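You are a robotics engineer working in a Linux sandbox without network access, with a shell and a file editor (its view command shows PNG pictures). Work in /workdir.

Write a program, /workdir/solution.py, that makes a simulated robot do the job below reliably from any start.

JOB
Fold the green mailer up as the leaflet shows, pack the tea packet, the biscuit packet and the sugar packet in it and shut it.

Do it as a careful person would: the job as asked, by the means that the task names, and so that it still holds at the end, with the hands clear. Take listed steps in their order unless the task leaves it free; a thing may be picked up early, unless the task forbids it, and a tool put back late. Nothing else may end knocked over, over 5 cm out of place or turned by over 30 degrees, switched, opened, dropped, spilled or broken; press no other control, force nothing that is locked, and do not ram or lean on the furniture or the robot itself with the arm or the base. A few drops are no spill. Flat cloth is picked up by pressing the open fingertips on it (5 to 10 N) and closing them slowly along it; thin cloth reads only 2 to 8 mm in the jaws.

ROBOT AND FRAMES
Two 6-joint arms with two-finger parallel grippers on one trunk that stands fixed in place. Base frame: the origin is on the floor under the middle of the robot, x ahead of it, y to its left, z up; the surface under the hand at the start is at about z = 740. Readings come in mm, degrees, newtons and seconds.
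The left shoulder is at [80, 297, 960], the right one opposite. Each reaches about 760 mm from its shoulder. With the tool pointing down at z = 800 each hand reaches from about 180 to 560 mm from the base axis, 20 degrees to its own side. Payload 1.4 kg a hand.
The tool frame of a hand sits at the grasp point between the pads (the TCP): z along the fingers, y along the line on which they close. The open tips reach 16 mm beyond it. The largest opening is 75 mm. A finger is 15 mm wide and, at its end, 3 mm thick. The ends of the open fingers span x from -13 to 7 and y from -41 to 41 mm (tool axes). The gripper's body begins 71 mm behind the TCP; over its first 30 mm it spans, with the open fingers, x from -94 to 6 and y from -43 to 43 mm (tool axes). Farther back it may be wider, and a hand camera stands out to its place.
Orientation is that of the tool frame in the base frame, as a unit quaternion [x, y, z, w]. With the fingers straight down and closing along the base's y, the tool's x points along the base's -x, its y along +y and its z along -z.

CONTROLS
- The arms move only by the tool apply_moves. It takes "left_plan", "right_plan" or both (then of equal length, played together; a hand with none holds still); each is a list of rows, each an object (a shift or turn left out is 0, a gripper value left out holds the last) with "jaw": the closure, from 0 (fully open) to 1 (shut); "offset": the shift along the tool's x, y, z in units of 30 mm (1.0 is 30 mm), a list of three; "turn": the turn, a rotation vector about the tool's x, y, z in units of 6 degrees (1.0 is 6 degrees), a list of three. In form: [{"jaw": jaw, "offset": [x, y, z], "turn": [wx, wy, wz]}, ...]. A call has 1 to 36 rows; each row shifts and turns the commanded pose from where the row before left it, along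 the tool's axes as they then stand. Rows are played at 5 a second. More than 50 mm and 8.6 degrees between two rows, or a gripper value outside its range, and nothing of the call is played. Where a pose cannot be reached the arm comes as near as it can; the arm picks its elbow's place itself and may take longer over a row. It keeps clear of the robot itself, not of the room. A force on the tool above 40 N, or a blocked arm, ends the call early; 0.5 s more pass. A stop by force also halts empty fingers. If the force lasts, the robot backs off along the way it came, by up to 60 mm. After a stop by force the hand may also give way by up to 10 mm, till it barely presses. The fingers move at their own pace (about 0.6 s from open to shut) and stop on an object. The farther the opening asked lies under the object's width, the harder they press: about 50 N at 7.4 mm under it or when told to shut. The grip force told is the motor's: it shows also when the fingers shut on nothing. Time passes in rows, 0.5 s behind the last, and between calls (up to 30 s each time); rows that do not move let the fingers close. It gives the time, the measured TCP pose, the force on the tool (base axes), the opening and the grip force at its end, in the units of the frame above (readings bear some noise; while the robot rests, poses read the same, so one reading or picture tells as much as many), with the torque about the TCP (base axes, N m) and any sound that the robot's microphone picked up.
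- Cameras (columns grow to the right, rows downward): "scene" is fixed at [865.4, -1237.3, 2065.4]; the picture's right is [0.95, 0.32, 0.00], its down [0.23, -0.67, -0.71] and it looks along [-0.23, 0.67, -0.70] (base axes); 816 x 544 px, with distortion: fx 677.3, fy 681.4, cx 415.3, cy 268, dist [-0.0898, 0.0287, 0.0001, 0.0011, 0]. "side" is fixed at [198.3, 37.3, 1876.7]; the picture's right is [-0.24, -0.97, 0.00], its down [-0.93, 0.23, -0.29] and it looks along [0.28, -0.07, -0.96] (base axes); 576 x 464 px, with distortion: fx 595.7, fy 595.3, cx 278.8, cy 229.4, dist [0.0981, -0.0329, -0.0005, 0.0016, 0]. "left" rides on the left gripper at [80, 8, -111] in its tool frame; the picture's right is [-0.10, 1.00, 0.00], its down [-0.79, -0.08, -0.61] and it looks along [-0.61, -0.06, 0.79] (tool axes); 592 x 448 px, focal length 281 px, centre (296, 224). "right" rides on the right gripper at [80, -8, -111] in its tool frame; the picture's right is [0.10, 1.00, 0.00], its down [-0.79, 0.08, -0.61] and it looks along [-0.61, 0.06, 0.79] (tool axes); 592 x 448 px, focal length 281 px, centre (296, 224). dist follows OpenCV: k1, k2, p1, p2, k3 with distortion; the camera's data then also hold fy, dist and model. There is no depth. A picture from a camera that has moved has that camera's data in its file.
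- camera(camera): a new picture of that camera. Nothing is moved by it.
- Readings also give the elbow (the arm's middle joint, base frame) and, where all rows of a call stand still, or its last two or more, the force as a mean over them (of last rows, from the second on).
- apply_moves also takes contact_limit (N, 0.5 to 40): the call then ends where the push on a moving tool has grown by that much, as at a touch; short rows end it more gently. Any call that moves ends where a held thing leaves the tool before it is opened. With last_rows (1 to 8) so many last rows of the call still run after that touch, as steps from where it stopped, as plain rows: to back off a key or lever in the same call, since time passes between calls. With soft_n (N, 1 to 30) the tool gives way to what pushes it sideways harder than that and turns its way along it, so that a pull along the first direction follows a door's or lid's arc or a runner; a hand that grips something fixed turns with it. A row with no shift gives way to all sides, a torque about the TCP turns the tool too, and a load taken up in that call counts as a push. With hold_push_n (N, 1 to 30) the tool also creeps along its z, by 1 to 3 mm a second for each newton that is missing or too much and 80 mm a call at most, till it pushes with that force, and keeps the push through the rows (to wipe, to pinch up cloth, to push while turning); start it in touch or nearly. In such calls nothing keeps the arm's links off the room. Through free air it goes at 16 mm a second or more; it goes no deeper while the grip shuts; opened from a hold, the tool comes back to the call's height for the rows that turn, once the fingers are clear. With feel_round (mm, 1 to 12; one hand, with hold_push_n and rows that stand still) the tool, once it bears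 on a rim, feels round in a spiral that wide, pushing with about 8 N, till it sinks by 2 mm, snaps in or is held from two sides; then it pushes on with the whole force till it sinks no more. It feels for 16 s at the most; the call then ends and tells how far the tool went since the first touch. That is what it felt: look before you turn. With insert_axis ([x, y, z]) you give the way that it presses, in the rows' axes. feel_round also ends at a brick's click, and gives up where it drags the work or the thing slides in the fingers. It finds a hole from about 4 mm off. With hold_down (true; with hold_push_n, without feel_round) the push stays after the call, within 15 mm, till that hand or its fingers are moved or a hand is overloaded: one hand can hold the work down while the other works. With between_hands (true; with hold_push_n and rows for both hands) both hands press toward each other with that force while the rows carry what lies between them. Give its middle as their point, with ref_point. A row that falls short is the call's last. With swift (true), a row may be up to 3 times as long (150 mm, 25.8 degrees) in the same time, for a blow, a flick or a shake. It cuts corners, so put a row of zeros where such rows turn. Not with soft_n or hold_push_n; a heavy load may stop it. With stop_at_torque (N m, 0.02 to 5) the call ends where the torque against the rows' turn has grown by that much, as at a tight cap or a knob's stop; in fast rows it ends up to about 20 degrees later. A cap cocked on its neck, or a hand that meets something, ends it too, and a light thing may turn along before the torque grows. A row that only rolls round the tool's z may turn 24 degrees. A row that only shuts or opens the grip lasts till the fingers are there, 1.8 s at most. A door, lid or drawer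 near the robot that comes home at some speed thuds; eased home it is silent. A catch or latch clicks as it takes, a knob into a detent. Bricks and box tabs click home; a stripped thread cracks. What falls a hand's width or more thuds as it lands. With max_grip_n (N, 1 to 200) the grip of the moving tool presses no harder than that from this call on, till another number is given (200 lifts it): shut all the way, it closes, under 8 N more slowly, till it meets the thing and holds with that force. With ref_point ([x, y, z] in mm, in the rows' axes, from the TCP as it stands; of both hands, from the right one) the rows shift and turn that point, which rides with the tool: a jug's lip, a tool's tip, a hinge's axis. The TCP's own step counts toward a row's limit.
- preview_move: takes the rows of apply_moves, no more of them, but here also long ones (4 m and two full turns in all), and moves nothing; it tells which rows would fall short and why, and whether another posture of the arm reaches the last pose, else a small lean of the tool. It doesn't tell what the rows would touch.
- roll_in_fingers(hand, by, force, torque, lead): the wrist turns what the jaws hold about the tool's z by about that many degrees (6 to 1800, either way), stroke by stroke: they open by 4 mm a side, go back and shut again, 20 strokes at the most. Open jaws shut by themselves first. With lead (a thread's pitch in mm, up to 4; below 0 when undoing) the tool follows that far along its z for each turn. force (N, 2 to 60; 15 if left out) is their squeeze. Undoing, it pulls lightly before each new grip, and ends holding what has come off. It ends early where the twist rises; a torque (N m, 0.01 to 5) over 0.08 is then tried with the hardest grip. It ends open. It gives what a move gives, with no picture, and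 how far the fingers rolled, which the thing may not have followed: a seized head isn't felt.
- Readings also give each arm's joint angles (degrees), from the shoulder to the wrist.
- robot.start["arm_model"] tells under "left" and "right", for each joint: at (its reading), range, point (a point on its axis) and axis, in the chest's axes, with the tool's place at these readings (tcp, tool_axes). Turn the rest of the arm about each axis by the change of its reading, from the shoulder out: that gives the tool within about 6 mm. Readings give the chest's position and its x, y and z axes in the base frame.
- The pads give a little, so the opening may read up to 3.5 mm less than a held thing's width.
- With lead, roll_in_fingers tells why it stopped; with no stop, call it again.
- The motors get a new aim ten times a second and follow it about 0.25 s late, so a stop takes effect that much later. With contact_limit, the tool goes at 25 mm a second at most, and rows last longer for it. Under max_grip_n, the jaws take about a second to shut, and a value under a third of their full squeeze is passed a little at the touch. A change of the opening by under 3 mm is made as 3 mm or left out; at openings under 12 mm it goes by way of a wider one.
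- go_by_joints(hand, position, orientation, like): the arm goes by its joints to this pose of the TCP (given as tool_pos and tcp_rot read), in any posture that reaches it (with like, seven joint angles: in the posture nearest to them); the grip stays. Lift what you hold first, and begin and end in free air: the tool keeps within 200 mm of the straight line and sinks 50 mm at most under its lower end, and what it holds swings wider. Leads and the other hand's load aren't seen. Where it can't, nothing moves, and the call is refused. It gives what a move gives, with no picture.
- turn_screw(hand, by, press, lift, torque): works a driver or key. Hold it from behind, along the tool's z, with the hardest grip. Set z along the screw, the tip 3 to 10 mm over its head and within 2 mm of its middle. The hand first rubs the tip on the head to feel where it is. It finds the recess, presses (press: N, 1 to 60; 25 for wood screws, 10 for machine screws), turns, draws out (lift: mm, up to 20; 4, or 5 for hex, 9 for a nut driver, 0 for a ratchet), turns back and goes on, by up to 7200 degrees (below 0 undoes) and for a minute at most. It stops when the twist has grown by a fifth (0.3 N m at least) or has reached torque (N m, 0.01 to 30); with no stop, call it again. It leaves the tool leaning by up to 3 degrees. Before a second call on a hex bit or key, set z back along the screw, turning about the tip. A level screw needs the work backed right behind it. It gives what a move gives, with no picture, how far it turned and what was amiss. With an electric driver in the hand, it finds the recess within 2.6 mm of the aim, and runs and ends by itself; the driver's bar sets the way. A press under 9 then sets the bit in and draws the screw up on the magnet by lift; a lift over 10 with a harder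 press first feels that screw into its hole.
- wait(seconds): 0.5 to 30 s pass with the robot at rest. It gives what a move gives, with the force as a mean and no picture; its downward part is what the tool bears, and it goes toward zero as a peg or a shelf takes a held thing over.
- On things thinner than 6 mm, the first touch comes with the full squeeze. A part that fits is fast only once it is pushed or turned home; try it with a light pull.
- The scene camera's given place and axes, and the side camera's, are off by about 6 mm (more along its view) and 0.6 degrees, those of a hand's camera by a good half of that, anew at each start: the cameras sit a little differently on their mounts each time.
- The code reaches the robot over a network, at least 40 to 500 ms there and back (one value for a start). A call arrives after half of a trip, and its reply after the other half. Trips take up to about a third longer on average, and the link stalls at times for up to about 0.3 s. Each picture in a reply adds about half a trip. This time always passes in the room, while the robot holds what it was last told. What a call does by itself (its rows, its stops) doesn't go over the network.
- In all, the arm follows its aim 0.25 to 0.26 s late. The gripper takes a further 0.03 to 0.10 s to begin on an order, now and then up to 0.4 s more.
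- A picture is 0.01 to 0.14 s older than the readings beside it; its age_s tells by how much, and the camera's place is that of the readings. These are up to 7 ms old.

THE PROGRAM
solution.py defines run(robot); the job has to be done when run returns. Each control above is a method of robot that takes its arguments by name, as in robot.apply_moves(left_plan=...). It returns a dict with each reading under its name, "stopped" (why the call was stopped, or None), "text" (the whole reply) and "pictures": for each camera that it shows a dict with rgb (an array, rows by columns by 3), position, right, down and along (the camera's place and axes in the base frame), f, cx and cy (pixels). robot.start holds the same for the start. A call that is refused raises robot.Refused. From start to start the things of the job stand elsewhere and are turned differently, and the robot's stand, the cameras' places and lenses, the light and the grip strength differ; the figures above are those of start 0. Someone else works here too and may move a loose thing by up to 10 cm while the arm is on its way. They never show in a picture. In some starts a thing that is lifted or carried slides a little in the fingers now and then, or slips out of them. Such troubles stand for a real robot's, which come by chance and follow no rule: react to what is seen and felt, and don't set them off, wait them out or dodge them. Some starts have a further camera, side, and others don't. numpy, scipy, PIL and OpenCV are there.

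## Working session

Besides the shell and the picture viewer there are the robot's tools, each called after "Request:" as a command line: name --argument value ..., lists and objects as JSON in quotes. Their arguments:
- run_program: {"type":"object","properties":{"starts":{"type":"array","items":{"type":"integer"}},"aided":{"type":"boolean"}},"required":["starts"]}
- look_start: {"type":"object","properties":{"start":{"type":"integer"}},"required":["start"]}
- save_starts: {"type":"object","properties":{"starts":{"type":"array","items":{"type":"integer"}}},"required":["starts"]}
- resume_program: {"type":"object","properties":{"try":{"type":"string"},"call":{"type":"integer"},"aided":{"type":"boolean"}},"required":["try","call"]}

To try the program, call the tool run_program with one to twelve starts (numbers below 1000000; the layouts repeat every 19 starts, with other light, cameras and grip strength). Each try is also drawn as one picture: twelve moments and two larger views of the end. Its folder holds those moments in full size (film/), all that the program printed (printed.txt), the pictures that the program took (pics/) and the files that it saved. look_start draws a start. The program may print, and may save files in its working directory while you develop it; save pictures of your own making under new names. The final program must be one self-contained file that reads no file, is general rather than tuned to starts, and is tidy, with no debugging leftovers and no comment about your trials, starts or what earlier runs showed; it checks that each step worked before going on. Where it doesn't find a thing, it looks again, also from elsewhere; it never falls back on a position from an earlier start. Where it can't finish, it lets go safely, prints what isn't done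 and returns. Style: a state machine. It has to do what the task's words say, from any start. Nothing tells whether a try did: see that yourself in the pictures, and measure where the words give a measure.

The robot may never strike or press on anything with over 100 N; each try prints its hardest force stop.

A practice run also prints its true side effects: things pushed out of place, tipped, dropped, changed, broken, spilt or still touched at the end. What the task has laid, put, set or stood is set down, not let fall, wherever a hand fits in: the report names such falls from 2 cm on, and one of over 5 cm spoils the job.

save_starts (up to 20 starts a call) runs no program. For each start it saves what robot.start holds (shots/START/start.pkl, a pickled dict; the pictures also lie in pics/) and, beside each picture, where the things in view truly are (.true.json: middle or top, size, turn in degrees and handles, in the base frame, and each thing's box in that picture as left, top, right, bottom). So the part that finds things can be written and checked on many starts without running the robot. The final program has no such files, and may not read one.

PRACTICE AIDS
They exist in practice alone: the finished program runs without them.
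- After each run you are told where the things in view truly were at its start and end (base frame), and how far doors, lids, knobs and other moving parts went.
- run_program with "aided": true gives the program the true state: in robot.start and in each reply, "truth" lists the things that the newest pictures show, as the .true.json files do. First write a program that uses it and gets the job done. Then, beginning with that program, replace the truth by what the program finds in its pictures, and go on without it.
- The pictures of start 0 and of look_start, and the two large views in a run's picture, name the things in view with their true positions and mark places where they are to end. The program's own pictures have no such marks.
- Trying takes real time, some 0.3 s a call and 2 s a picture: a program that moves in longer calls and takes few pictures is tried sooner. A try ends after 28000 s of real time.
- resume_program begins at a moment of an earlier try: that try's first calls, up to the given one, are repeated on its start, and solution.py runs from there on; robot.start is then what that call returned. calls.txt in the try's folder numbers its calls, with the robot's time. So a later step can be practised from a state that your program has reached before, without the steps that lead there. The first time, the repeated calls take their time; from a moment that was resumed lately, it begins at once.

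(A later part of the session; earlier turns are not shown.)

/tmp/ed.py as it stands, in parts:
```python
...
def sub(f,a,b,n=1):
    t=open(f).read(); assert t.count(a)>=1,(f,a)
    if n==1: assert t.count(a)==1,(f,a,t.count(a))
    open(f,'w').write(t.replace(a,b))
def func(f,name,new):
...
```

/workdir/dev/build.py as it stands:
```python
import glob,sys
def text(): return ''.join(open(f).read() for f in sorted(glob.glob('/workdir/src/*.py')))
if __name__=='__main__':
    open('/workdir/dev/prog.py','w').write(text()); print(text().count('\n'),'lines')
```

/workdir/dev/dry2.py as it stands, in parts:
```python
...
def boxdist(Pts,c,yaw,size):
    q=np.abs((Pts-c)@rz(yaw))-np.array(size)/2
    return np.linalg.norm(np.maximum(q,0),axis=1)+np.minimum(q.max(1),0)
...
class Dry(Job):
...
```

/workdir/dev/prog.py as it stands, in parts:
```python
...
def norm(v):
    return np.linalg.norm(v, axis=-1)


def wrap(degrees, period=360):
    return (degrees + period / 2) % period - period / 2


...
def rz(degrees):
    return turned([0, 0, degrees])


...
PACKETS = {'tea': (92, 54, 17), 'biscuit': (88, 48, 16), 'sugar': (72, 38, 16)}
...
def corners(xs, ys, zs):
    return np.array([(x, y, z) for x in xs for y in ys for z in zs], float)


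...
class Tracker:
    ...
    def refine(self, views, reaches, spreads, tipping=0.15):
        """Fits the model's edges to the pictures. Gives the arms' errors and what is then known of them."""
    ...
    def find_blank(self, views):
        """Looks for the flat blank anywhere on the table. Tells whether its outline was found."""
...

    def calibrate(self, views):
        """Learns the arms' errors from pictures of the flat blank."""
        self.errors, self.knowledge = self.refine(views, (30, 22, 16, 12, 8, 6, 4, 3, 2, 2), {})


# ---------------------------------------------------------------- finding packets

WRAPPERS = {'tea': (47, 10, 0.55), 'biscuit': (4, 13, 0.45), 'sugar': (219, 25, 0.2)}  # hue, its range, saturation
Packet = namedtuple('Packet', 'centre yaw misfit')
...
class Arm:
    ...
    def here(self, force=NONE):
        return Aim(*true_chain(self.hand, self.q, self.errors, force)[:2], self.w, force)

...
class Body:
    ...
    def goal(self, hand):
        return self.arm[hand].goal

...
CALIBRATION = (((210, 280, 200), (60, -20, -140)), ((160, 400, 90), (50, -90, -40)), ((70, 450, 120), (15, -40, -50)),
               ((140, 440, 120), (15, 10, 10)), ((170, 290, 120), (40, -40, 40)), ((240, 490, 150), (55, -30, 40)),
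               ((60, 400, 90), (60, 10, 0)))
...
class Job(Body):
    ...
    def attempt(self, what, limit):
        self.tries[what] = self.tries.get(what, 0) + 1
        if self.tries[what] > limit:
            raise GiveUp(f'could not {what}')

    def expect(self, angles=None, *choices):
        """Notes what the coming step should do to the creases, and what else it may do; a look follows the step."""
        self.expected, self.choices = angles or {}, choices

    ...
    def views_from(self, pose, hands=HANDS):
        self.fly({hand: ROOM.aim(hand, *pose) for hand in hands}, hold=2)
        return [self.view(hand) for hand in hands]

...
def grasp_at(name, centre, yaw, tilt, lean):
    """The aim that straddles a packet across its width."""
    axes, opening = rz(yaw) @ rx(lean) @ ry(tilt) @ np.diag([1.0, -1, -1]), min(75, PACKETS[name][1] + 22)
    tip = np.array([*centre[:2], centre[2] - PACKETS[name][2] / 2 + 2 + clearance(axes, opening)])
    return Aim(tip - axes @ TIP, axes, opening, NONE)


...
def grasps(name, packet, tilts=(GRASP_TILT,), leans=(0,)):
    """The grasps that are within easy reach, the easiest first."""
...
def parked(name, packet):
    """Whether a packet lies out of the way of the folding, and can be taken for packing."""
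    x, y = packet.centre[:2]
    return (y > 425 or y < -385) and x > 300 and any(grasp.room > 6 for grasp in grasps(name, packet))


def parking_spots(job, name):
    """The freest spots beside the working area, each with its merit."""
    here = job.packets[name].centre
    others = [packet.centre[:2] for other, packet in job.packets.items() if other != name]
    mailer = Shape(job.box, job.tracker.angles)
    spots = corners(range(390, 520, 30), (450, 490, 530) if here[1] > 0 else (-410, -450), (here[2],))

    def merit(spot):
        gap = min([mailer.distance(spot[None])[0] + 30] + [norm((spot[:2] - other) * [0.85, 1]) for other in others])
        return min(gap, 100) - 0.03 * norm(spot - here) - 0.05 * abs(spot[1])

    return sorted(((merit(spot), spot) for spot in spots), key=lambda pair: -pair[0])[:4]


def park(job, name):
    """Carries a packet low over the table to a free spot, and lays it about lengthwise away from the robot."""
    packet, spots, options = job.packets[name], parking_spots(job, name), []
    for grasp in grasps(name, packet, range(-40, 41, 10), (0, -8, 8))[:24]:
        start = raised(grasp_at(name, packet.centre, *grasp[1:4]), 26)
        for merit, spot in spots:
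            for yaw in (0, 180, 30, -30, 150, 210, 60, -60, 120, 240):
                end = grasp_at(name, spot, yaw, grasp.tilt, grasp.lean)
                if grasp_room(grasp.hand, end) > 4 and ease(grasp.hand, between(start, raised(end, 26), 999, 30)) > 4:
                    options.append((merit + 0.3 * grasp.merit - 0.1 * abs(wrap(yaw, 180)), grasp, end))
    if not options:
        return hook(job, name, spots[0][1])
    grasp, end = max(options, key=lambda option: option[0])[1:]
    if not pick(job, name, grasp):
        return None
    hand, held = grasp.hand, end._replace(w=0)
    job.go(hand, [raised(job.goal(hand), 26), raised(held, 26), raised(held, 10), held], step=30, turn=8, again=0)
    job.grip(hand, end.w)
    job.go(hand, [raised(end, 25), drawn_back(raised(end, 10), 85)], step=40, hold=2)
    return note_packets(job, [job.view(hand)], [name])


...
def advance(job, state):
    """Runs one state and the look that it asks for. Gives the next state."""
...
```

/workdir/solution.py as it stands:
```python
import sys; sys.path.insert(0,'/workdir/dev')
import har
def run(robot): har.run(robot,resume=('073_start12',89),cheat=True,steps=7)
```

```bash
cd /workdir; cat src/f_machine.py; cat /tmp/ed.py; cat dev/har.py
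```

```text
# ---------------------------------------------------------------- the states
# Each state checks what the last look showed, does one step if that is still needed, and names the next state.

TURNING_POINT = np.array([440, 60, TABLE])
PRYING_PLACE, BUILDING_PLACE = on_table(415, 50, -47), on_table(400, 10, -90)


def survey(job):
    job.attempt('find the flat mailer', 3)
    views = [view for pose in SURVEY for view in job.views_from(pose)]
    for hand in HANDS:
        job.tracker.sight_fingertips([view for view in views if view.hand == hand])
    if not job.tracker.find_blank(views):
        return survey
    job.tracker.refine(views, (30, 22, 16, 12, 8, 6, 4, 3), {})
    if job.tracker.confirmed < 0.6:
        return survey
    job.calibrate(views)
    note_packets(job, views, PACKETS)
    return clear_table


def clear_table(job):
    """Parks the packets beside the working area, the outermost first."""
    lost = [name for name in PACKETS if name not in job.packets]
    if lost:
        seek_packets(job, lost)
    astray = [name for name, packet in job.packets.items() if not parked(name, packet)]
    if not astray:
        job.expect()
        return place_blank
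    name = max(astray, key=lambda name: abs(job.packets[name].centre[1]))
    job.attempt(f'put the {name} packet aside', 6)
    park(job, name)
    return clear_table


def place_blank(job):
    """Brings the blank to where the hands can best get under its front, turning it clear of the leaflet."""
    middle, turn = job.box.to_room([0, 40, 0]), wrap(PRYING_PLACE.yaw - job.box.yaw)
    target = PRYING_PLACE.to_room([0, 40, 0])
    if norm(target - middle) < 12 and abs(turn) < 6:
        return calibrate
    job.attempt('move the blank into place', 12)
    job.expect()
    if abs(turn) > 60:
        target = TURNING_POINT
    if norm(target - middle) > 80:
        target, turn = middle + (target - middle) * min(1, 150 / norm(target - middle)), 0
    drag_blank(job, target, np.clip(turn, -60, 60))
    return place_blank


def calibrate(job):
    job.calibrate([view for pose in CALIBRATION for view in job.views_from(pose)])
    return back_wall


def front_is_ajar(job):
    """Whether a finger fits under the front wall. If not, lifts that by its ear, or first pries the ear up."""
    if job.angle('front') > 15:
        return True
    if job.angle('right front ear') > 17:
        job.attempt('break the front crease', 4)
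        job.expect({'front': 28, 'right front ear': 12}, either('front', 0, 70), either('right front ear', -20, 70))
        break_front_crease(job)
    else:
        job.attempt('lift a corner of the blank', 6)
        job.expect({'right front ear': 30}, either('right front ear', 0, 80))
        pry_ear(job)
    return False


def back_wall(job):
    back = job.angle('back')
    if back > 80:
        return front_wall
    if back > 35:
        job.attempt('stand the back wall up', 3)
        job.expect({'back': 86}, either('back', 30, 110), either('lid', -30, 30), either('front', 0, 60))
        bend_back_wall(job)
    elif front_is_ajar(job):
        job.attempt('break the back crease', 3)
        job.expect({'back': 58}, either('back', 0, 90), either('front', 0, 70))
        break_back_crease(job)
    return back_wall


def front_wall(job):
    if job.angle('front') > 80:
        return square_up
    if front_is_ajar(job):
        job.attempt('stand the front wall up', 3)
        job.expect({'front': 87, 'left front ear': -20, 'right front ear': -20}, either('front', 10, 110),
                   *[either(f'{hand} front ear', -48, 20) for hand in HANDS])
        bend_front_wall(job)
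    return front_wall


def out_of_place(job, shift, turn):
    """Whether the mailer stands too far from its building place; if so, slides it there."""
    if norm(job.box.origin - BUILDING_PLACE.origin) < shift and abs(wrap(job.box.yaw - BUILDING_PLACE.yaw)) < turn:
        return False
    job.attempt('slide the mailer into place', 8)
    job.expect(None, either('back', 60, 100), either('front', 60, 100))
    slide_box(job, BUILDING_PLACE)
    return True


def square_up(job):
    return square_up if out_of_place(job, 10, 5) else ears


def ears(job):
    for hand in (R, L):
        starts = {wall: job.angle(f'{hand} {wall} ear') for wall in ('front', 'back')}
        todo = [wall for wall, angle in starts.items() if angle < 62]
        if todo and not out_of_place(job, 16, 8):
            job.attempt(f'fold the {hand} ears in', 3)
            job.expect({f'{hand} {wall} ear': 80 for wall in todo}, either('back', 60, 100), either('front', 60, 100),
                       *[either(f'{hand} {wall} ear', -40, 130) for wall in starts])
            job.fly({hand: job.box.aim(hand, (170, -80, 130), EAR_ATTITUDES['front'][0, 1:])})
            press(job, OTHER[hand], (20, 20), rx(17) @ tool(20, 0, 0), 20, above=90)
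            for wall in todo:
                bend_ear(job, hand, wall, starts[wall])
        if todo:
            return ears
    return side_walls


def side_choices(hand):
    bends = [(10, 0.5), (40, 0.8), (70, 0.8), (100, 0.8), (100, 0.5), (140, 0.6), (180, 0.5)]
    return [side_angles(hand, outer, *bend) for outer in range(0, 97, 6) for bend in bends if outer > 30 or bend[0] < 50]


def side_built(job, hand):
    return job.angle(f'{hand} outer') > 83 and job.angle(f'{hand} rim') + job.angle(f'{hand} inner') > 165


def side_walls(job):
    for hand in (L, R):
        if side_built(job, hand):
            continue
        if out_of_place(job, 20, 8):
            return side_walls
        first, outer = not side_built(job, OTHER[hand]), job.angle(f'{hand} outer')
        if outer < 28:
            job.attempt(f'raise the {hand} side wall', 3)
            job.expect(side_angles(hand, 50, 12), side_choices(hand), either('back', 60, 100))
            raise_side(job, hand, first)
        elif first and job.angle('back') < 84 and job.tries.get('right the back wall', 0) < 2:
            job.attempt('right the back wall', 2)
            job.expect(None, either('back', 60, 100))
            right_back_wall(job, OTHER[hand])
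        else:
            job.attempt(f'lock the {hand} side wall', 3)
            job.expect({**side_angles(hand, 90, 180), f'{hand} front ear': 89, f'{hand} back ear': 89},
                       side_choices(hand), either('back', 60, 100))
            roll_side(job, hand, first, outer)
        return side_walls
    return fill_box


def fill_box(job):
    todo = [name for name in PACKETS if name not in job.packed]
    if not todo:
        job.expect()
        return wings
    job.attempt(f'pack the {todo[0]} packet', 6)
    if todo[0] not in job.packets:
        seek_packets(job, todo[:1])
    ways = grasps(todo[0], job.packets[todo[0]])
    if ways:
        pack(job, todo[0], ways[0])
    else:
        park(job, todo[0])
    return fill_box


def wings(job):
    for hand in (R, L):
        start = job.angle(f'{hand} wing')
        if start > 88:
            continue
        if not out_of_place(job, 14, 6):
            job.attempt(f'fold the {hand} wing in', 3)
            job.expect({f'{hand} wing': 95}, either('lid', -24, 30), either(f'{hand} wing', -10, 130))
            bend_wing(job, hand, start)
        return wings
    return tuck


def tuck(job):
    start = job.angle('tuck')
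    if start > 42:
        return lid
    if not out_of_place(job, 14, 6):
        job.attempt('fold the tuck', 3)
        job.expect({'tuck': 52}, either('lid', -24, 30), either('tuck', 0, 110))
        bend_tuck(job, start)
    return tuck


def lid(job):
    if job.angle('lid') + job.angle('back') > 175:
        return None
    job.attempt('shut the lid', 3)
    start = job.angle('tuck'), job.angle('lid') + job.angle('back') - 90.5
    job.expect({'lid': 90, 'tuck': 88, 'back': 90}, [{'lid': a, 'tuck': b} for a in range(-4, 97, 5) for b in (55, 70, 88)])
    shut_lid(job, *start)
    return lid


def back_off(job):
    """Takes the force off, opens the fingers a little and draws both hands out along the fingers."""
    job.regain(HANDS)
    job.move({hand: job.goal(hand)._replace(w=min(75, job.arm[hand].w + 25)) for hand in HANDS}, hold=3)
    job.move({hand: drawn_back(job.goal(hand), 60) for hand in HANDS})


def advance(job, state):
    """Runs one state and the look that it asks for. Gives the next state."""
    try:
        if job.choices is not None:
            job.look()
        return state(job)
    except (Halt, job.robot.Refused) as reason:
        print(f'{state.__name__}: {reason}')
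        job.attempt('go on without stops', 12)
        back_off(job)
        return state


def run(robot):
    job, state = Job(robot), survey
    try:
        while state:
            state = advance(job, state)
    except (GiveUp, Halt, robot.Refused) as reason:
        print(f'Not done: {reason}. The job stopped at the state {state.__name__}.')
A,B,C,D,E,F=[f'/workdir/src/{x}.py' for x in ('a_base','b_vision','c_motion','d_packets','e_folding','f_machine')]
def sub(f,a,b,n=1):
    t=open(f).read(); assert t.count(a)>=1,(f,a)
    if n==1: assert t.count(a)==1,(f,a,t.count(a))
    open(f,'w').write(t.replace(a,b))
def func(f,name,new):
    "replace a whole top-level function or method"
    import re
    t=open(f).read(); m=re.search(r'^( *)def '+name+r'\(',t,re.M); assert m,name
    ind=len(m.group(1)); lines=t[m.start():].split('\n'); k=1
    while k<len(lines) and (not lines[k].strip() or len(lines[k])-len(lines[k].lstrip())>ind): k+=1
    while not lines[k-1].strip(): k-=1
    open(f,'w').write(t[:m.start()]+new.strip('\n')+'\n'+'\n'.join(lines[k:]))
import sys,re,glob,pickle,inspect,copy,time,traceback,numpy as np
sys.path.insert(0,'/workdir/dev')
import prog as P
from prog import *
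np.set_printoptions(precision=1,suppress=True,linewidth=220)
NAMES={'front wall':'front','back wall':'back','lid':'lid','front ear':'front ear','back ear':'back ear','outer wall':'outer','inner wall':'inner','wall top':'rim','lid wing':'wing'}
def short(n): return ''.join(w[0] for w in n.split()[:-1]).upper()+n.split()[-1][:4]
class Proxy:
    def __init__(s,robot):
        s.robot=robot; s.start=robot.start; s.Refused=robot.Refused; s.n=0; s.ang={}; s.when={}; s.box=None; s.pk={}; s.shown={}; s.t=0; s.last=robot.start; s.take(robot.start)
    def take(s,r):
        s.t=r.get('t',s.t)
        for t in r.get('truth') or []:
            if t['name']=='green mailer': s.box=(*t['centre'],t['yaw'],t['tilt'])
            elif t['name'].endswith('packet') and 'centre' in t: s.pk[t['name'].split()[0]]=(*t['centre'],t['yaw'],t['tilt'])
            elif 'now' in t:
                w=t['name'].split()[2:]; side=w[0]+' ' if w[0] in HANDS else ''; n=side+NAMES.get(' '.join(w[1:] if side else w),'tuck')
                s.ang[n]=t['now']; s.when[n]=s.n
    def __getattr__(s,name):
        def call(**k):
            s.n+=1; r=getattr(s.robot,name)(**k); s.take(r)
            if name!='camera':
                s.last=r
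                extra=[l for l in r['text'].split('\n') if l.strip() and not re.match(r'(stops so far|t:|left_|right_|chest|left joints|right joints|truth)',l)]
                if extra: print(f'    ! {s.n}',' | '.join(extra)[:220])
            return r
        return call
    def changes(s):
        out=[]
        for k,v in s.ang.items():
            if abs(v-s.shown.get(k,0))>1.5: out.append(f'{short(k)}={v:.0f}'); s.shown[k]=v
        for k,v in [('box',s.box)]+list(s.pk.items()):
            if v and np.abs(wrap(np.array(v)-s.shown.get(k,0))).max()>1.5: out.append(f'{k}({",".join(f"{x:.0f}" for x in v)})'); s.shown[k]=np.array(v)
        return ' '.join(out)
def where():
    f=[f for f in inspect.stack(0)[2:8] if f.filename.endswith('prog.py') and f.function not in('go','advance','move','sweep','fly')]
    return '<'.join(f'{x.function}:{x.lineno}' for x in f[:2])
def draw(job,v):
    im=np.ascontiguousarray(v.picture['rgb']).copy()
    if not v.hand:
        c=v.project(job.box.to_room([0,30,30])).astype(int); c=np.clip(c,[148,112],[668,432])
        return cv2.resize(im[c[1]-112:c[1]+112,c[0]-148:c[0]+148],None,fx=2,fy=2,interpolation=cv2.INTER_CUBIC)
    a=job.arm[v.hand]; ch=true_chain(v.hand,v.q,a.errors,a.goal.force); pl,ax=mount(v.hand)
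    v.eye=ch.p+ch.R@(pl+a.errors[LENS_SHIFT]); v.axes=ch.R@turned(a.errors[LENS_TURN])@ax
    e=Shape(job.box,{**job.tracker.angles,**job.robot.ang}).edges(v)
    for p in e.pixel: cv2.circle(im,tuple(np.round(p).astype(int).tolist()),1,(255,0,0),-1)
    for sd in (1,-1):
        for x in (-4.5,6.5): cv2.circle(im,tuple(np.round(v.project(ch.p+ch.R@[x,sd*a.w/2,16])).astype(int).tolist()),1,(0,255,255),-1)
    return im
class HJob(Job):
    cheat=False; film=(); cams=('scene',)
    def move(s,ways,*a,**k):
        try: super().move(ways,*a,**k)
        finally: s.log(ways)
    def log(s,hands,tag=''):
        r=s.robot; w=where(); txt=''
        for h in hands:
            a=s.arm[h]; fl=[-SIDE[h],1,1]; bx=s.box if s.tracker.box else ROOM
            txt+=f' {h[0]} at{np.round(bx.tip_of(h,a.here(a.goal.force))).astype(int)} e{np.round(s.miss(h)@bx.axes*fl).astype(int)} F{np.round(np.array(r.last[h+"_force"])@bx.axes*fl).astype(int)} w{a.w:.0f}'
        print(f'   {r.n} {w}{tag}',re.sub(r'\[ +','[',re.sub(' +',' ',txt)),'|',r.changes())
        if any(f in w for f in s.film):
            ims=[]
            for cam in s.cams:
                v=Job.view(s,cam); im=draw(s,v); cv2.putText(im,f'{r.n} {w[:40]}',(5,20),0,.6,(255,255,0),2); cv2.imwrite(f'f{r.n:04d}_{cam}.jpg',im[...,::-1])
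    def wait(s,t):
        super().wait(t); c=s.robot.changes()
        if c or t>1: print(f'   {s.robot.n} wait {t} w{s.arm[L].w:.0f},{s.arm[R].w:.0f} |',c)
    def view(s,cam):
        v=super().view(cam); r=s.robot
        pickle.dump(dict(pic=v.picture,cam=cam,w=s.arm[cam].w if cam in HANDS else 0,ang=dict(r.ang),box=r.box,pk=dict(r.pk),errors=s.tracker.errors,goal=s.goal(cam) if cam in HANDS else 0,where=where()),open(f'v{r.n:04d}.pkl','wb')); v.n=r.n
        return v
    def look(s,*a,**k):
        r=s.robot; s.tracker.angles.update(s.expected); prior=copy.deepcopy(s.tracker); choices=s.choices; t0=time.process_time(); n0=r.n
        try: return super().look(*a,**k)
        finally:
            pickle.dump(dict(prior=prior,choices=choices,post=s.tracker,first=n0,last=r.n,ang=dict(r.ang),when=dict(r.when),box=r.box),open(f'look{r.n:04d}.pkl','wb'))
            s.compare(f'LOOK {time.process_time()-t0:.1f}s')
            if s.cheat: s.tracker.angles.update({k:v for k,v in r.ang.items() if r.when[k]>=r.n-1})
    def compare(s,tag):
        r=s.robot; t=s.tracker
        if not r.box: return print(' ',tag,r.n,f'conf {t.confirmed:.2f}',s.box.origin[:2],round(s.box.yaw),' '.join(f'{short(k)}={v:.0f}' for k,v in t.angles.items() if abs(v)>6))
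        print(' ',tag,r.n,f'conf {t.confirmed:.2f} box',r.box,'err',s.box.origin[:2]-r.box[:2],f'{wrap(s.box.yaw-r.box[3]):.1f} |',
              ' '.join(f'{short(k)}{"" if r.when.get(k,-9)>=r.n-1 else "?"}={r.ang.get(k,0):.0f}'+(f'({v-r.ang.get(k,0):+.0f})' if abs(v-r.ang.get(k,0))>2.5 else '') for k,v in t.angles.items() if abs(v)>6 or abs(r.ang.get(k,0))>6))
    def calibrate(s,views):
        super().calibrate(views); s.compare('CAL'); print('   errors',s.tracker.errors[0],s.tracker.errors[1])
_note=P.note_packets
def note(job,views,names):
    _note(job,views,names); pk=job.robot.pk
    print('   packets',' '.join(n+(f'{job.packets[n].centre[:2]}'+(f' err{job.packets[n].centre[:2]-pk[n][:2]} {wrap(job.packets[n].yaw-pk[n][3],180):.0f}' if n in pk else '') if n in job.packets else ' LOST') for n in names))
P.note_packets=note
def run(robot,stop=None,resume=None,cheat=False,film=(),steps=999,first=None,prep=None,cams=('scene',)):
    sys.stdout=open('log.txt','w',buffering=1); r=Proxy(robot); job=HJob(r); state=survey; job.cheat=cheat; job.film=film; job.cams=cams
    if resume:
        d=pickle.load(open(glob.glob(f'/workdir/runs/{resume[0]}*/s{resume[1]:04d}.pkl')[0],'rb'))
        job.__dict__.update(d['job']); r.__dict__.update(d['proxy']); state=getattr(P,first or d['state'])
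    if prep: prep(job)
    try:
        while state and steps:
            if job.choices is not None and (state.__name__==stop or steps==1 and 0): job.look()
            pickle.dump(dict(job={k:v for k,v in job.__dict__.items() if k not in('robot','cheat','film','cams')},state=state.__name__,proxy={k:r.__dict__[k] for k in('n','ang','when','box','pk','shown')}),open(f's{r.n:04d}.pkl','wb'))
            print(f'STATE {state.__name__} call {r.n} t {r.t:.0f} clock {time.strftime("%H:%M:%S")}')
            if state.__name__==stop: break
            state=advance(job,state); steps-=1
        if not steps and job.choices is not None: job.look()
    except (GiveUp,Halt,robot.Refused) as e: print('GIVEUP',state.__name__,repr(e))
    except Exception: traceback.print_exc(file=sys.stdout)
    print('END',r.n,f't {r.t:.0f}',time.strftime("%H:%M:%S"),job.tries)
```

```bash
cd /tmp; cat > e1.py <<'EOF'
from ed import *
func(B,'calibrate','''
    def calibrate(self, views):
        """Learns the arms' errors from pictures of the flat blank. Tells whether the pictures confirm the fit."""
        learnt = self.refine(views, (40, 40, 30, 30, 22, 22, 16, 16, 12, 8, 6, 4, 3, 2, 2), {})
        if self.confirmed > 0.7:
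            self.errors, self.knowledge = learnt
        return self.confirmed > 0.7
''')
func(C,'calibrate','''
    def calibrate(self, views):
        confirmed = self.tracker.calibrate(views)
        for arm, errors in zip(self.arm.values(), self.tracker.errors):
            arm.errors = errors
            arm.goal = arm.here()._replace(w=arm.goal.w)
        return confirmed
''')
sub(F,'''    if not job.tracker.find_blank(views):
        return survey
    job.tracker.refine(views, (30, 22, 16, 12, 8, 6, 4, 3), {})
    if job.tracker.confirmed < 0.6:
        return survey
    job.calibrate(views)
''','''    if not (job.tracker.find_blank(views) and job.calibrate(views)):
        return survey
''')
func(F,'calibrate','''
def calibrate(job):
    job.attempt('measure the arms against the blank', 3)
    if job.calibrate([view for pose in CALIBRATION for view in job.views_from(pose)]):
        return back_wall
    job.expect()
    return place_blank
''')
sub(F,'''    if norm(target - middle) < 12 and abs(turn) < 6:''','''    if norm(target - middle) < 10 + 2 * job.tries.get('move the blank into place', 0) and abs(turn) < 6:''')
sub(D,"spots = corners(range(390, 520, 30),","spots = corners(range(330, 571, 30),")
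sub(D,"return min(gap, 100) - 0.03 * norm(spot - here) - 0.05 * abs(spot[1])","return min(gap, 120) - 0.03 * norm(spot - here) - 0.05 * abs(spot[1]) - 0.1 * abs(spot[0] - 440)")
sub(D,"key=lambda pair: -pair[0])[:4]","key=lambda pair: -pair[0])[:6]")
EOF
python3 e1.py; cd /workdir; sed -i 's/super().calibrate(views); s.compare(.CAL.); print(.   errors.,s.tracker.errors\[0\],s.tracker.errors\[1\])/ok=super().calibrate(views); s.compare("CAL"); print("   errors",s.tracker.errors[0],s.tracker.errors[1]); return ok/' dev/har.py; grep -n "def calibrate" -A2 dev/har.py; python3 dev/build.py; cat dev/dry2.py | head -120; cat dev/sol.sh dev/lg.sh dev/show.sh
```

```text
84:    def calibrate(s,views):
85-        ok=super().calibrate(views); s.compare("CAL"); print("   errors",s.tracker.errors[0],s.tracker.errors[1]); return ok
86-_note=P.note_packets
1889 lines
import sys,inspect,numpy as np
sys.path.insert(0,'/workdir/dev')
import build; open('/workdir/dev/prog.py','w').write(build.text())
import prog as P, geo, common
from prog import *
np.set_printoptions(precision=0,suppress=True,linewidth=200)
class Refused(Exception): pass
class Fake:
    Refused=Refused
    def __init__(s,start): s.start=start
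def card(Pts,N,box,angles,lim):
    out={}
    for n,f in fold(angles,box).items():
        Lc=f.from_room(Pts); dz=np.abs(Lc[:,2]-CARD/2)-CARD/2; m=dz<lim
        if not m.any(): continue
        dp=geo.polydist(PANELS[n].outline,Lc[m,:2]); d=np.where((dp<0)|(dz[m]<0),np.maximum(dp,dz[m]),np.hypot(dp,dz[m])); k=d.argmin()
        if d[k]<lim: out[n]=(round(float(d[k])),str(N[m][k]))
    return out
def boxdist(Pts,c,yaw,size):
    q=np.abs((Pts-c)@rz(yaw))-np.array(size)/2
def reach(h,a):
    q=inverse(h,a.p,a.R)[0]; return 516.3*(1-cs((q[2]-FOREARM_BEND)/2))
def lag(h,a):
    q=inverse(h,a.p,a.R)[0]; c=forward(h,q); t=moments(c,fingertip(c),a.force); w=arm_weight(c)
    cm=q+GIVE*t+np.sign(t)*(STICK+RUB*np.abs(w-t))
    return 46+4.4*norm(a.force)-norm(forward(h,cm).p-c.p),min((cm-LOWEST).min(),(HIGHEST-cm).min())
def commanded(h,a):
    q=inverse(h,a.p,a.R)[0]; c=forward(h,q); return forward(h,q+GIVE*moments(c,fingertip(c),a.force))[:2]
class Dry(Job):
    CARDS=True; VERB=False
    def __init__(s,n):
        super().__init__(Fake(common.load(n))); t=common.truth(n); s.t=t
        m=t['green mailer']; s.tracker.box=on_table(*m['centre'][:2],m['yaw'])
        s.true={k:Packet(np.array(t[k+' packet']['centre'],float),t[k+' packet']['yaw'],0) for k in PACKETS if k+' packet' in t}
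        s.things={k:v for k,v in t.items() if 'mailer' not in k and 'packet' not in k and 'size' in v and 'centre' in v}
        s.before=dict(s.tracker.angles); s.boxbefore=s.box; s.aims=[]; s.rows=0; s.calls=0; s.pics=0; s.waited=0; s.held=None
    def where(s):
        return ' < '.join(f'{f.function}:{f.lineno}' for f in inspect.stack()[2:6] if f.filename.endswith('prog.py') and f.function not in('go','advance','move'))
    def move(s,ways,step=25,turn=6,hold=0,again=1,**o):
        paths={}
        for h,way in ways.items():
            aims=[s.arm[h].goal]+([way] if isinstance(way,Aim) else way)
            paths[h]=[a for x,y in zip(aims,aims[1:]) for a in between(x,y,step,turn)]
        n=max(map(len,paths.values())); s.rows+=n+2+hold; s.calls+=1; warn={}; ingrip='grip' in inspect.stack()[2].function
        def note(k,v,x=''):
            if k not in warn or v<warn[k][0]: warn[k]=(v,x)
        cb,ca={},{}
        for k in range(n):
            now={h:(paths[h][min(k,len(paths[h])-1)] if h in paths else s.arm[h].goal) for h in HANDS}
            W={}
            for h in HANDS:
                a=now[h]; W[h]=geo.world(h,(a.p,a.R),a.w)
                if h not in paths: continue
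                q,m=inverse(h,a.p,a.R)
                if m<5: note('ik '+h,round(m),f'{k}/{n} {q}')
                s.aims.append((h,a,s.box,s.where()))
                rc=reach(h,a)
                if rc<25: note('reach '+h,round(rc),f'{k}/{n}')
                if a.force.any():
                    lg,mq=lag(h,a)
                    if lg<6: note('lag '+h,round(lg),f'{k}/{n}')
                    if mq<5: note('cmd '+h,round(mq),f'{k}/{n}')
                Pts,N=W[h]; d=np.maximum(Pts[:,0]-153,Pts[:,2]-870)
                if d.min()<10: note('board '+h,round(d.min()),f'{k}/{n} {N[d.argmin()]}')
                z=Pts[:,2]-TABLE; z[np.char.startswith(N,'f')&(N!='fore')]+=12
                if z.min()<8: note('table '+h,round(z.min()),f'{k}/{n} {N[z.argmin()]}')
                for nm,v in s.things.items():
                    d=boxdist(Pts,np.array(v['centre']),v['yaw'],v['size'])
                    if d.min()<20: note(nm+' '+h,round(d.min()),f'{k}/{n} {N[d.argmin()]}')
                for nm,v in s.true.items():
                    if nm==s.held or nm in s.packed or ingrip: continue
                    d=boxdist(Pts,v.centre,v.yaw,PACKETS[nm])
                    if d.min()<6: note(nm+' '+h,round(d.min()),f'{k}/{n} {N[d.argmin()]}')
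                if s.CARDS and step>=30 and not a.force.any() and k>0:
                    for store,ang,bx in ((cb,s.tracker.angles,s.box),):
                        for nm,v in card(Pts,N,bx,ang,7).items():
                            if (h,nm) not in store or v[0]<store[h,nm][0]: store[h,nm]=(*v,f'{k}/{n}')
            if any(a.force.any() for a in now.values()):
                C={h:geo.world(h,commanded(h,now[h]),now[h].w) for h in HANDS}
                d,i=geo.cKDTree(C[L][0]).query(C[R][0],distance_upper_bound=45); j=d.argmin()
                if np.isfinite(d[j]):
                    a,b=C[L][1][i[j]],C[R][1][j]; fing=(a[0]=='f' and a!='fore') or (b[0]=='f' and b!='fore')
                    if d[j]<(8 if fing else 40): note('CMDhands',round(d[j]),f'{k}/{n} {a} {b}')
                for h in paths:
                    Pts,N=C[h]; d=np.maximum(Pts[:,0]-153,Pts[:,2]-870)
                    if d.min()<10: note('CMDboard '+h,round(d.min()),f'{k}/{n} {N[d.argmin()]}')
            d,i=geo.cKDTree(W[L][0]).query(W[R][0],distance_upper_bound=45); j=d.argmin()
            if np.isfinite(d[j]):
                a,b=W[L][1][i[j]],W[R][1][j]; fing=(a[0]=='f' and a!='fore') or (b[0]=='f' and b!='fore')
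                if d[j]<(12 if fing else 40): note('hands',round(d[j]),f'{k}/{n} {a} {b}')
        f=lambda c:' '.join(f'{h[0]}:{nm}={v[0]},{v[1]},{v[2]}' for (h,nm),v in c.items())
        if warn or cb or (s.VERB and (cb or ca)): print('  ',s.where(),'|',' '.join(f'{k}={v[0]}({v[1]})' for k,v in warn.items()),('| '+f(cb)) if cb else '')
        for h,p in paths.items():
            a=s.arm[h]
            if s.held and h==s.holder:
                t=s.true[s.held]; Rm=p[-1].R@a.goal.R.T; s.true[s.held]=Packet(p[-1].p+Rm@(t.centre-a.goal.p),t.yaw+np.degrees(np.arctan2(Rm[1,0],Rm[0,0])),0)
            a.goal=a.sent=p[-1]; a.q=a.plan(a.goal)[0]; a.w=a.goal.w if not(s.held and h==s.holder) else PACKETS[s.held][1]
    def wait(s,t): s.waited+=t; s.calls+=1
    def settle(s,h,within=2,most=0): pass
    def grip(s,h,opening,force=200):
        s.go(h,s.goal(h)._replace(w=opening)); s.wait(.5); s.wait(.5); s.clicks=2
        if opening>20: s.held=None; return opening
        for nm,v in s.true.items():
            if nm not in s.packed and norm(fingertip(s.goal(h))-v.centre)<20: s.held=nm; s.holder=h; s.arm[h].w=PACKETS[nm][1]; return PACKETS[nm][1]
        return 3
    def view(s,c): s.pics+=1; return None
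    def calibrate(s,v): pass
    def look(s,*a,**k):
        s.tracker.angles.update(s.expected); s.before=dict(s.tracker.angles); s.boxbefore=s.box; s.views_from(LOOKS[0]); s.choices=None; s.before=dict(s.tracker.angles); s.boxbefore=s.box
def note(job,views,names):
    for n in names: job.packets[n]=job.true[n]
P.note_packets=note
_hook=P.hook
def hook(job,name,spot):
    t=job.true[name]; job.held=None; job.packed.append(name); _hook(job,name,spot); job.packed.remove(name)
    d=spot-t.centre; job.true[name]=t._replace(centre=t.centre+d*min(1,100/norm(d))); print('   hooked',name,t.centre,'->',job.true[name].centre)
P.hook=hook
def run(n,first='clear_table',last=None,angles={},box=None,packed=False,verb=False):
    j=Dry(n); j.VERB=verb; j.tracker.angles.update(angles); j.before=dict(j.tracker.angles)
#!/bin/bash
python3 /workdir/dev/build.py
printf "import sys; sys.path.insert(0,'/workdir/dev')\nimport har\ndef run(robot): har.run(robot,$1)\n" > /workdir/solution.py
#!/bin/bash
# lg.sh [run] [first line] [last line]
d=$(ls -d /workdir/runs/${1:-}* | tail -1); sed -n "${2:-1},${3:-200}p" $d/log.txt | grep -v "${X:-views_from\|press:.*F.[-0-9]* [-0-9]* [-]*[0-9]\] w0 | $}" | sed -e 's/<[a-z_]*:[0-9]*//' -e 's/^ *//' | cut -c1-${W:-190}
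#!/bin/bash
# show.sh N : summary lines of the newest N runs
for d in $(ls -d /workdir/runs/* | tail -${1:-1}); do echo "== $d"; grep -E "${G:-^[A-Za-z]|^  (LOOK|CAL)|^    !|packets}" $d/log.txt | cut -c1-${W:-230}; done
```

```bash
cd /workdir; sed -n 120,150p dev/dry2.py; sed -i 's/def calibrate(s,v): pass/def calibrate(s,v): return True/' dev/dry2.py; cat > /tmp/pk.py <<'EOF'
import sys; sys.path.insert(0,'/workdir/dev')
import io,contextlib
import dry2
from dry2 import *
for n in range(19):
    j=Dry(n); j.CARDS=False; j.packets=dict(j.true); buf=io.StringIO(); k=0
    with contextlib.redirect_stdout(buf):
        st=clear_table
        try:
            while st is clear_table: st=advance(j,st); k+=1
        except GiveUp as e: print('GIVEUP',e)
    T=list(j.true.items()); gaps=[]
    for a in range(len(T)):
        for b in range(a):
            pts=np.array([[x,y,0] for x in np.linspace(-.5,.5,9) for y in np.linspace(-.5,.5,9)])*PACKETS[T[a][0]]@rz(T[a][1].yaw).T+T[a][1].centre
            gaps.append(boxdist(pts,T[b][1].centre,T[b][1].yaw,PACKETS[T[b][0]]).min())
    print(n,k-1,'gap',round(min(gaps)),[(k[:3],*np.round(v.centre[:2]).astype(int).tolist(),round(wrap(v.yaw,180))) for k,v in T])
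    for l in buf.getvalue().split('\n'):
        if l.strip(): print('    ',l[:170])
EOF
time python3 /tmp/pk.py
```

```text
    j=Dry(n); j.VERB=verb; j.tracker.angles.update(angles); j.before=dict(j.tracker.angles)
    if box: j.tracker.box=j.boxbefore=box; j.true={k:Packet(np.array(c,float),0,0) for k,c in zip(PACKETS,((400,450,748),(480,450,748),(420,-410,748)))}; j.views_from(LOOKS[0])
    else:
        for p in SURVEY: j.views_from(p)
    note(j,None,PACKETS); st=getattr(P,first)
    while st and st.__name__!=last:
        if j.choices is not None: j.look()
        print(st.__name__,j.box.origin[:2],round(j.box.yaw)) if j.CARDS else 0
        st=st(j)
    print('layout',n,'rows',j.rows,'calls',j.calls,'pics',j.pics,'wait',j.waited,'tries',j.tries,{k:(v.centre[:2],round(wrap(v.yaw,180))) for k,v in j.true.items()})
    return j
if __name__=='__main__': run(int(sys.argv[1]),last=(sys.argv[2:] or [None])[0])
0 3 gap 60 [('tea', 360, 450, 0), ('bis', 510, 450, 0), ('sug', 450, -410, 0)]
1 3 gap 42 [('tea', 450, 450, 0), ('bis', 570, 530, 0), ('sug', 450, -410, 0)]
2 3 gap 42 [('tea', 570, 530, 0), ('bis', 450, 450, 0), ('sug', 450, -410, 0)]
        park:1168 < clear_table:1680 | reach left=14(7/10) 
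        park:1169 < clear_table:1680 | reach left=17(0/1) 
        park:1170 < clear_table:1680 | reach left=14(0/3) 
3 6 gap 42 [('tea', 330, 530, 0), ('bis', 450, 450, 0), ('sug', 345, -200, -52)]
     GIVEUP could not put the tea packet aside
4 2 gap 43 [('tea', 378, 435, 65), ('bis', 480, 530, 0), ('sug', 450, -410, 0)]
5 7 gap 42 [('tea', 450, 450, 0), ('bis', 330, 530, 0), ('sug', 450, -410, 0)]
     GIVEUP could not put the biscuit packet aside
6 6 gap 42 [('tea', 450, 450, 0), ('bis', 330, 530, 0), ('sug', 343, -433, -71)]
     GIVEUP could not put the biscuit packet aside
7 7 gap 42 [('tea', 330, 530, 0), ('bis', 450, 450, 0), ('sug', 450, -410, 0)]
     GIVEUP could not put the tea packet aside
8 2 gap 36 [('tea', 440, 499, 16), ('bis', 570, 450, 0), ('sug', 450, -410, 0)]
9 3 gap 42 [('tea', 570, 530, 0), ('bis', 450, 450, 0), ('sug', 450, -410, 0)]
        pick:1102 < park:1165 < clear_table:1680 | reach left=21(3/4) 
        pick:1104 < park:1165 < clear_table:1680 | reach left=21(0/3) 
        pick:1105 < park:1165 | reach left=23(0/1) 
        park:1168 < clear_table:1680 | reach left=21(0/11) 
10 7 gap 42 [('tea', 330, 530, 0), ('bis', 450, 450, 0), ('sug', 450, -410, 0)]
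     GIVEUP could not put the tea packet aside
11 7 gap 42 [('tea', 330, 530, 0), ('bis', 450, 450, 0), ('sug', 570, -410, 0)]
        fly:994 < pick:1094 < park:1165 < clear_table:1680 | reach right=22(9/10) 
     GIVEUP could not put the tea packet aside
12 2 gap 54 [('tea', 303, 476, 45), ('bis', 450, 450, 0), ('sug', 450, -410, 0)]
13 2 gap 56 [('tea', 420, 459, -10), ('bis', 570, 450, 0), ('sug', 450, -410, 0)]
14 2 gap 61 [('tea', 426, 470, -73), ('bis', 570, 450, 0), ('sug', 450, -410, 0)]
15 2 gap 55 [('tea', 565, 512, 54), ('bis', 420, 450, 0), ('sug', 450, -410, 0)]
16 2 gap 43 [('tea', 538, 432, 67), ('bis', 450, 530, 0), ('sug', 496, -397, -78)]
        fly:994 < hook:1127 < park:1163 | reach left=25(13/14) 
        hooked biscuit [686. 314. 748.] -> [612. 382. 748.]
        pick:1102 < park:1165 < clear_table:1680 | reach left=22(3/4) 
        pick:1104 < park:1165 < clear_table:1680 | reach left=24(0/3) 
        park:1168 < clear_table:1680 | reach left=22(0/13) 
17 6 gap 42 [('tea', 450, 450, 0), ('bis', 330, 530, 0), ('sug', 350, -425, -60)]
        fly:994 < pick:1094 < park:1165 < clear_table:1680 | reach left=17(7/8) 
        pick:1102 < park:1165 < clear_table:1680 | reach left=18(0/4) 
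        pick:1104 < park:1165 < clear_table:1680 | reach left=21(0/3) 
        pick:1105 < park:1165 | reach left=23(0/1) 
        park:1168 < clear_table:1680 | reach left=20(0/13) 
     GIVEUP could not put the biscuit packet aside
18 6 gap 42 [('tea', 450, 450, 0), ('bis', 330, 530, 0), ('sug', 334, -465, -63)]
     GIVEUP could not put the biscuit packet aside
real	1m18.188s
user	1m18.137s
sys	0m0.136s
```

```bash
cd /tmp; cat > e1.py <<'EOF'
from ed import *
sub(D,"spots = corners(range(330, 571, 30),","spots = corners(range(360, 541, 30),")
sub(D," - 0.1 * abs(spot[0] - 440)"," + 0.1 * abs(spot[0] - 450)")
sub(D,"""    return sorted(((merit(spot), spot) for spot in spots), key=lambda pair: -pair[0])[:6]""","""    spots = [(merit(spot), spot) for spot in spots if parked(name, Packet(spot, 0, 0))]
    return sorted(spots, key=lambda pair: -pair[0])[:5]""")
sub(D,"""            for yaw in (0, 180, 30, -30, 150, 210, 60, -60, 120, 240):
                end = grasp_at(name, spot, yaw, grasp.tilt, grasp.lean)
""","""            for yaw in (0, 180, 30, -30, 150, 210, 60, -60, 120, 240):
                end = grasp_at(name, spot, yaw, grasp.tilt, grasp.lean)
""")
EOF
python3 e1.py; cd /workdir; time python3 /tmp/pk.py
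```

```text
0 3 gap 90 [('tea', 360, 450, 0), ('bis', 540, 450, 0), ('sug', 540, -410, 0)]
1 3 gap 90 [('tea', 360, 450, 0), ('bis', 540, 450, 0), ('sug', 360, -410, 0)]
        park:1169 < clear_table:1681 | reach left=17(9/12) 
        park:1170 < clear_table:1681 | reach left=20(0/1) 
        park:1171 < clear_table:1681 | reach left=12(2/3) 
2 3 gap 90 [('tea', 540, 450, 0), ('bis', 360, 450, 0), ('sug', 360, -410, 0)]
3 3 gap 90 [('tea', 360, 450, 0), ('bis', 540, 450, 0), ('sug', 360, -410, 0)]
4 2 gap 74 [('tea', 378, 435, 65), ('bis', 540, 450, 0), ('sug', 360, -410, 0)]
5 3 gap 90 [('tea', 540, 450, 0), ('bis', 360, 450, 0), ('sug', 540, -410, 0)]
6 2 gap 90 [('tea', 360, 450, 0), ('bis', 540, 450, 0), ('sug', 343, -433, -71)]
7 3 gap 90 [('tea', 540, 450, 0), ('bis', 360, 450, 0), ('sug', 360, -410, 0)]
8 2 gap 13 [('tea', 440, 499, 16), ('bis', 540, 450, 0), ('sug', 540, -410, 0)]
9 3 gap 60 [('tea', 390, 450, 0), ('bis', 540, 450, 0), ('sug', 360, -410, 0)]
        pick:1102 < park:1166 < clear_table:1681 | reach left=21(3/4) 
        pick:1104 < park:1166 < clear_table:1681 | reach left=21(0/3) 
        pick:1105 < park:1166 | reach left=23(0/1) 
        park:1169 < clear_table:1681 | reach left=21(0/13) 
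10 3 gap 90 [('tea', 540, 450, -60), ('bis', 360, 450, 0), ('sug', 360, -410, 0)]
11 3 gap 90 [('tea', 360, 450, 0), ('bis', 540, 450, 0), ('sug', 540, -410, 0)]
        fly:994 < pick:1094 < park:1166 < clear_table:1681 | reach right=22(9/10) 
12 2 gap 142 [('tea', 303, 476, 45), ('bis', 540, 450, 0), ('sug', 360, -410, 0)]
13 2 gap 39 [('tea', 420, 459, -10), ('bis', 540, 530, 0), ('sug', 360, -410, 0)]
14 2 gap 50 [('tea', 426, 470, -73), ('bis', 540, 530, 0), ('sug', 360, -410, 0)]
15 2 gap 113 [('tea', 565, 512, 54), ('bis', 360, 450, 0), ('sug', 360, -410, 0)]
16 2 gap 95 [('tea', 538, 432, 67), ('bis', 360, 450, 0), ('sug', 496, -397, -78)]
        fly:994 < hook:1127 < park:1164 | reach left=23(13/14) 
        hook:1128 < park:1164 | reach left=23(0/16) 
        hooked biscuit [686. 314. 748.] -> [594. 353. 748.]
        fly:994 < pick:1094 < park:1166 < clear_table:1681 | reach left=15(13/14) 
        pick:1102 < park:1166 < clear_table:1681 | reach left=18(0/4) 
        pick:1104 < park:1166 < clear_table:1681 | reach left=24(0/3) 
        pick:1105 < park:1166 | reach left=25(0/1) 
        park:1169 < clear_table:1681 | reach left=23(0/16) 
        park:1171 < clear_table:1681 | ik left=5(2/3 [-19.  55.  61.  83.  96. -18.]) 
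17 2 gap 90 [('tea', 540, 450, 0), ('bis', 360, 450, 0), ('sug', 350, -425, -60)]
        fly:994 < pick:1094 < park:1166 < clear_table:1681 | reach left=17(7/8) 
        pick:1102 < park:1166 < clear_table:1681 | reach left=18(0/4) 
        pick:1104 < park:1166 < clear_table:1681 | reach left=21(0/3) 
        pick:1105 < park:1166 | reach left=23(0/1) 
        park:1169 < clear_table:1681 | reach left=20(0/12) 
18 2 gap 90 [('tea', 360, 450, 0), ('bis', 540, 450, 0), ('sug', 334, -465, -63)]
real	0m52.112s
user	0m52.142s
sys	0m0.112s
```

```bash
cd /tmp; cat > e1.py <<'EOF'
from ed import *
sub(D,'''    """Whether a packet lies out of the way of the folding, and can be taken for packing."""
    x, y = packet.centre[:2]
    return (y > 425 or y < -385) and x > 300 and any(grasp.room > 6 for grasp in grasps(name, packet))''','''    """Whether a packet lies out of the way of the folding, leaves room for another, and can be taken for packing."""
    x, y = packet.centre[:2]
    return (y > 425 or y < -385) and (300 < x < 410 or x > 490) and any(way.room > 6 for way in grasps(name, packet))''')
sub(D,"spots = corners(range(360, 541, 30),","spots = corners((360, 385, 515, 540),")
sub(D," + 0.1 * abs(spot[0] - 450)","")
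EOF
python3 e1.py; cd /workdir; time python3 /tmp/pk.py | grep -v reach;  dev/sol.sh "cheat=True"
```

```text
0 3 gap 65 [('tea', 385, 450, 0), ('bis', 540, 450, 0), ('sug', 515, -410, 0)]
1 3 gap 65 [('tea', 360, 450, 0), ('bis', 515, 450, 0), ('sug', 385, -410, 0)]
2 3 gap 90 [('tea', 540, 450, 0), ('bis', 360, 450, 0), ('sug', 360, -410, 0)]
3 3 gap 65 [('tea', 360, 450, 0), ('bis', 515, 450, 0), ('sug', 360, -410, 0)]
4 2 gap 74 [('tea', 378, 435, 65), ('bis', 540, 450, 0), ('sug', 385, -410, 0)]
5 3 gap 90 [('tea', 540, 450, 0), ('bis', 360, 450, 0), ('sug', 540, -410, 0)]
6 2 gap 90 [('tea', 360, 450, 0), ('bis', 540, 450, 0), ('sug', 343, -433, -71)]
7 3 gap 65 [('tea', 540, 450, 0), ('bis', 385, 450, 0), ('sug', 385, -410, 0)]
8 3 gap 65 [('tea', 515, 450, 0), ('bis', 360, 450, 0), ('sug', 515, -410, 0)]
9 3 gap 65 [('tea', 385, 450, 0), ('bis', 540, 450, 0), ('sug', 385, -410, 0)]
10 3 gap 65 [('tea', 515, 450, -60), ('bis', 360, 450, 0), ('sug', 360, -410, 0)]
11 3 gap 65 [('tea', 360, 450, 0), ('bis', 515, 450, 0), ('sug', 540, -410, 0)]
12 2 gap 117 [('tea', 303, 476, 45), ('bis', 515, 450, 0), ('sug', 360, -410, 0)]
13 3 gap 65 [('tea', 385, 450, 0), ('bis', 540, 450, 0), ('sug', 385, -410, 0)]
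14 3 gap 65 [('tea', 385, 450, 0), ('bis', 540, 450, 0), ('sug', 385, -410, 0)]
15 2 gap 89 [('tea', 565, 512, 54), ('bis', 385, 450, 0), ('sug', 360, -410, 0)]
16 2 gap 71 [('tea', 538, 432, 67), ('bis', 385, 450, 0), ('sug', 496, -397, -78)]
        hooked biscuit [686. 314. 748.] -> [595. 355. 748.]
17 2 gap 90 [('tea', 540, 450, 0), ('bis', 360, 450, 0), ('sug', 350, -425, -60)]
18 2 gap 65 [('tea', 360, 450, 0), ('bis', 515, 450, 0), ('sug', 334, -465, -63)]
1890 lines
real	0m53.430s
user	0m53.466s
sys	0m0.116s
```

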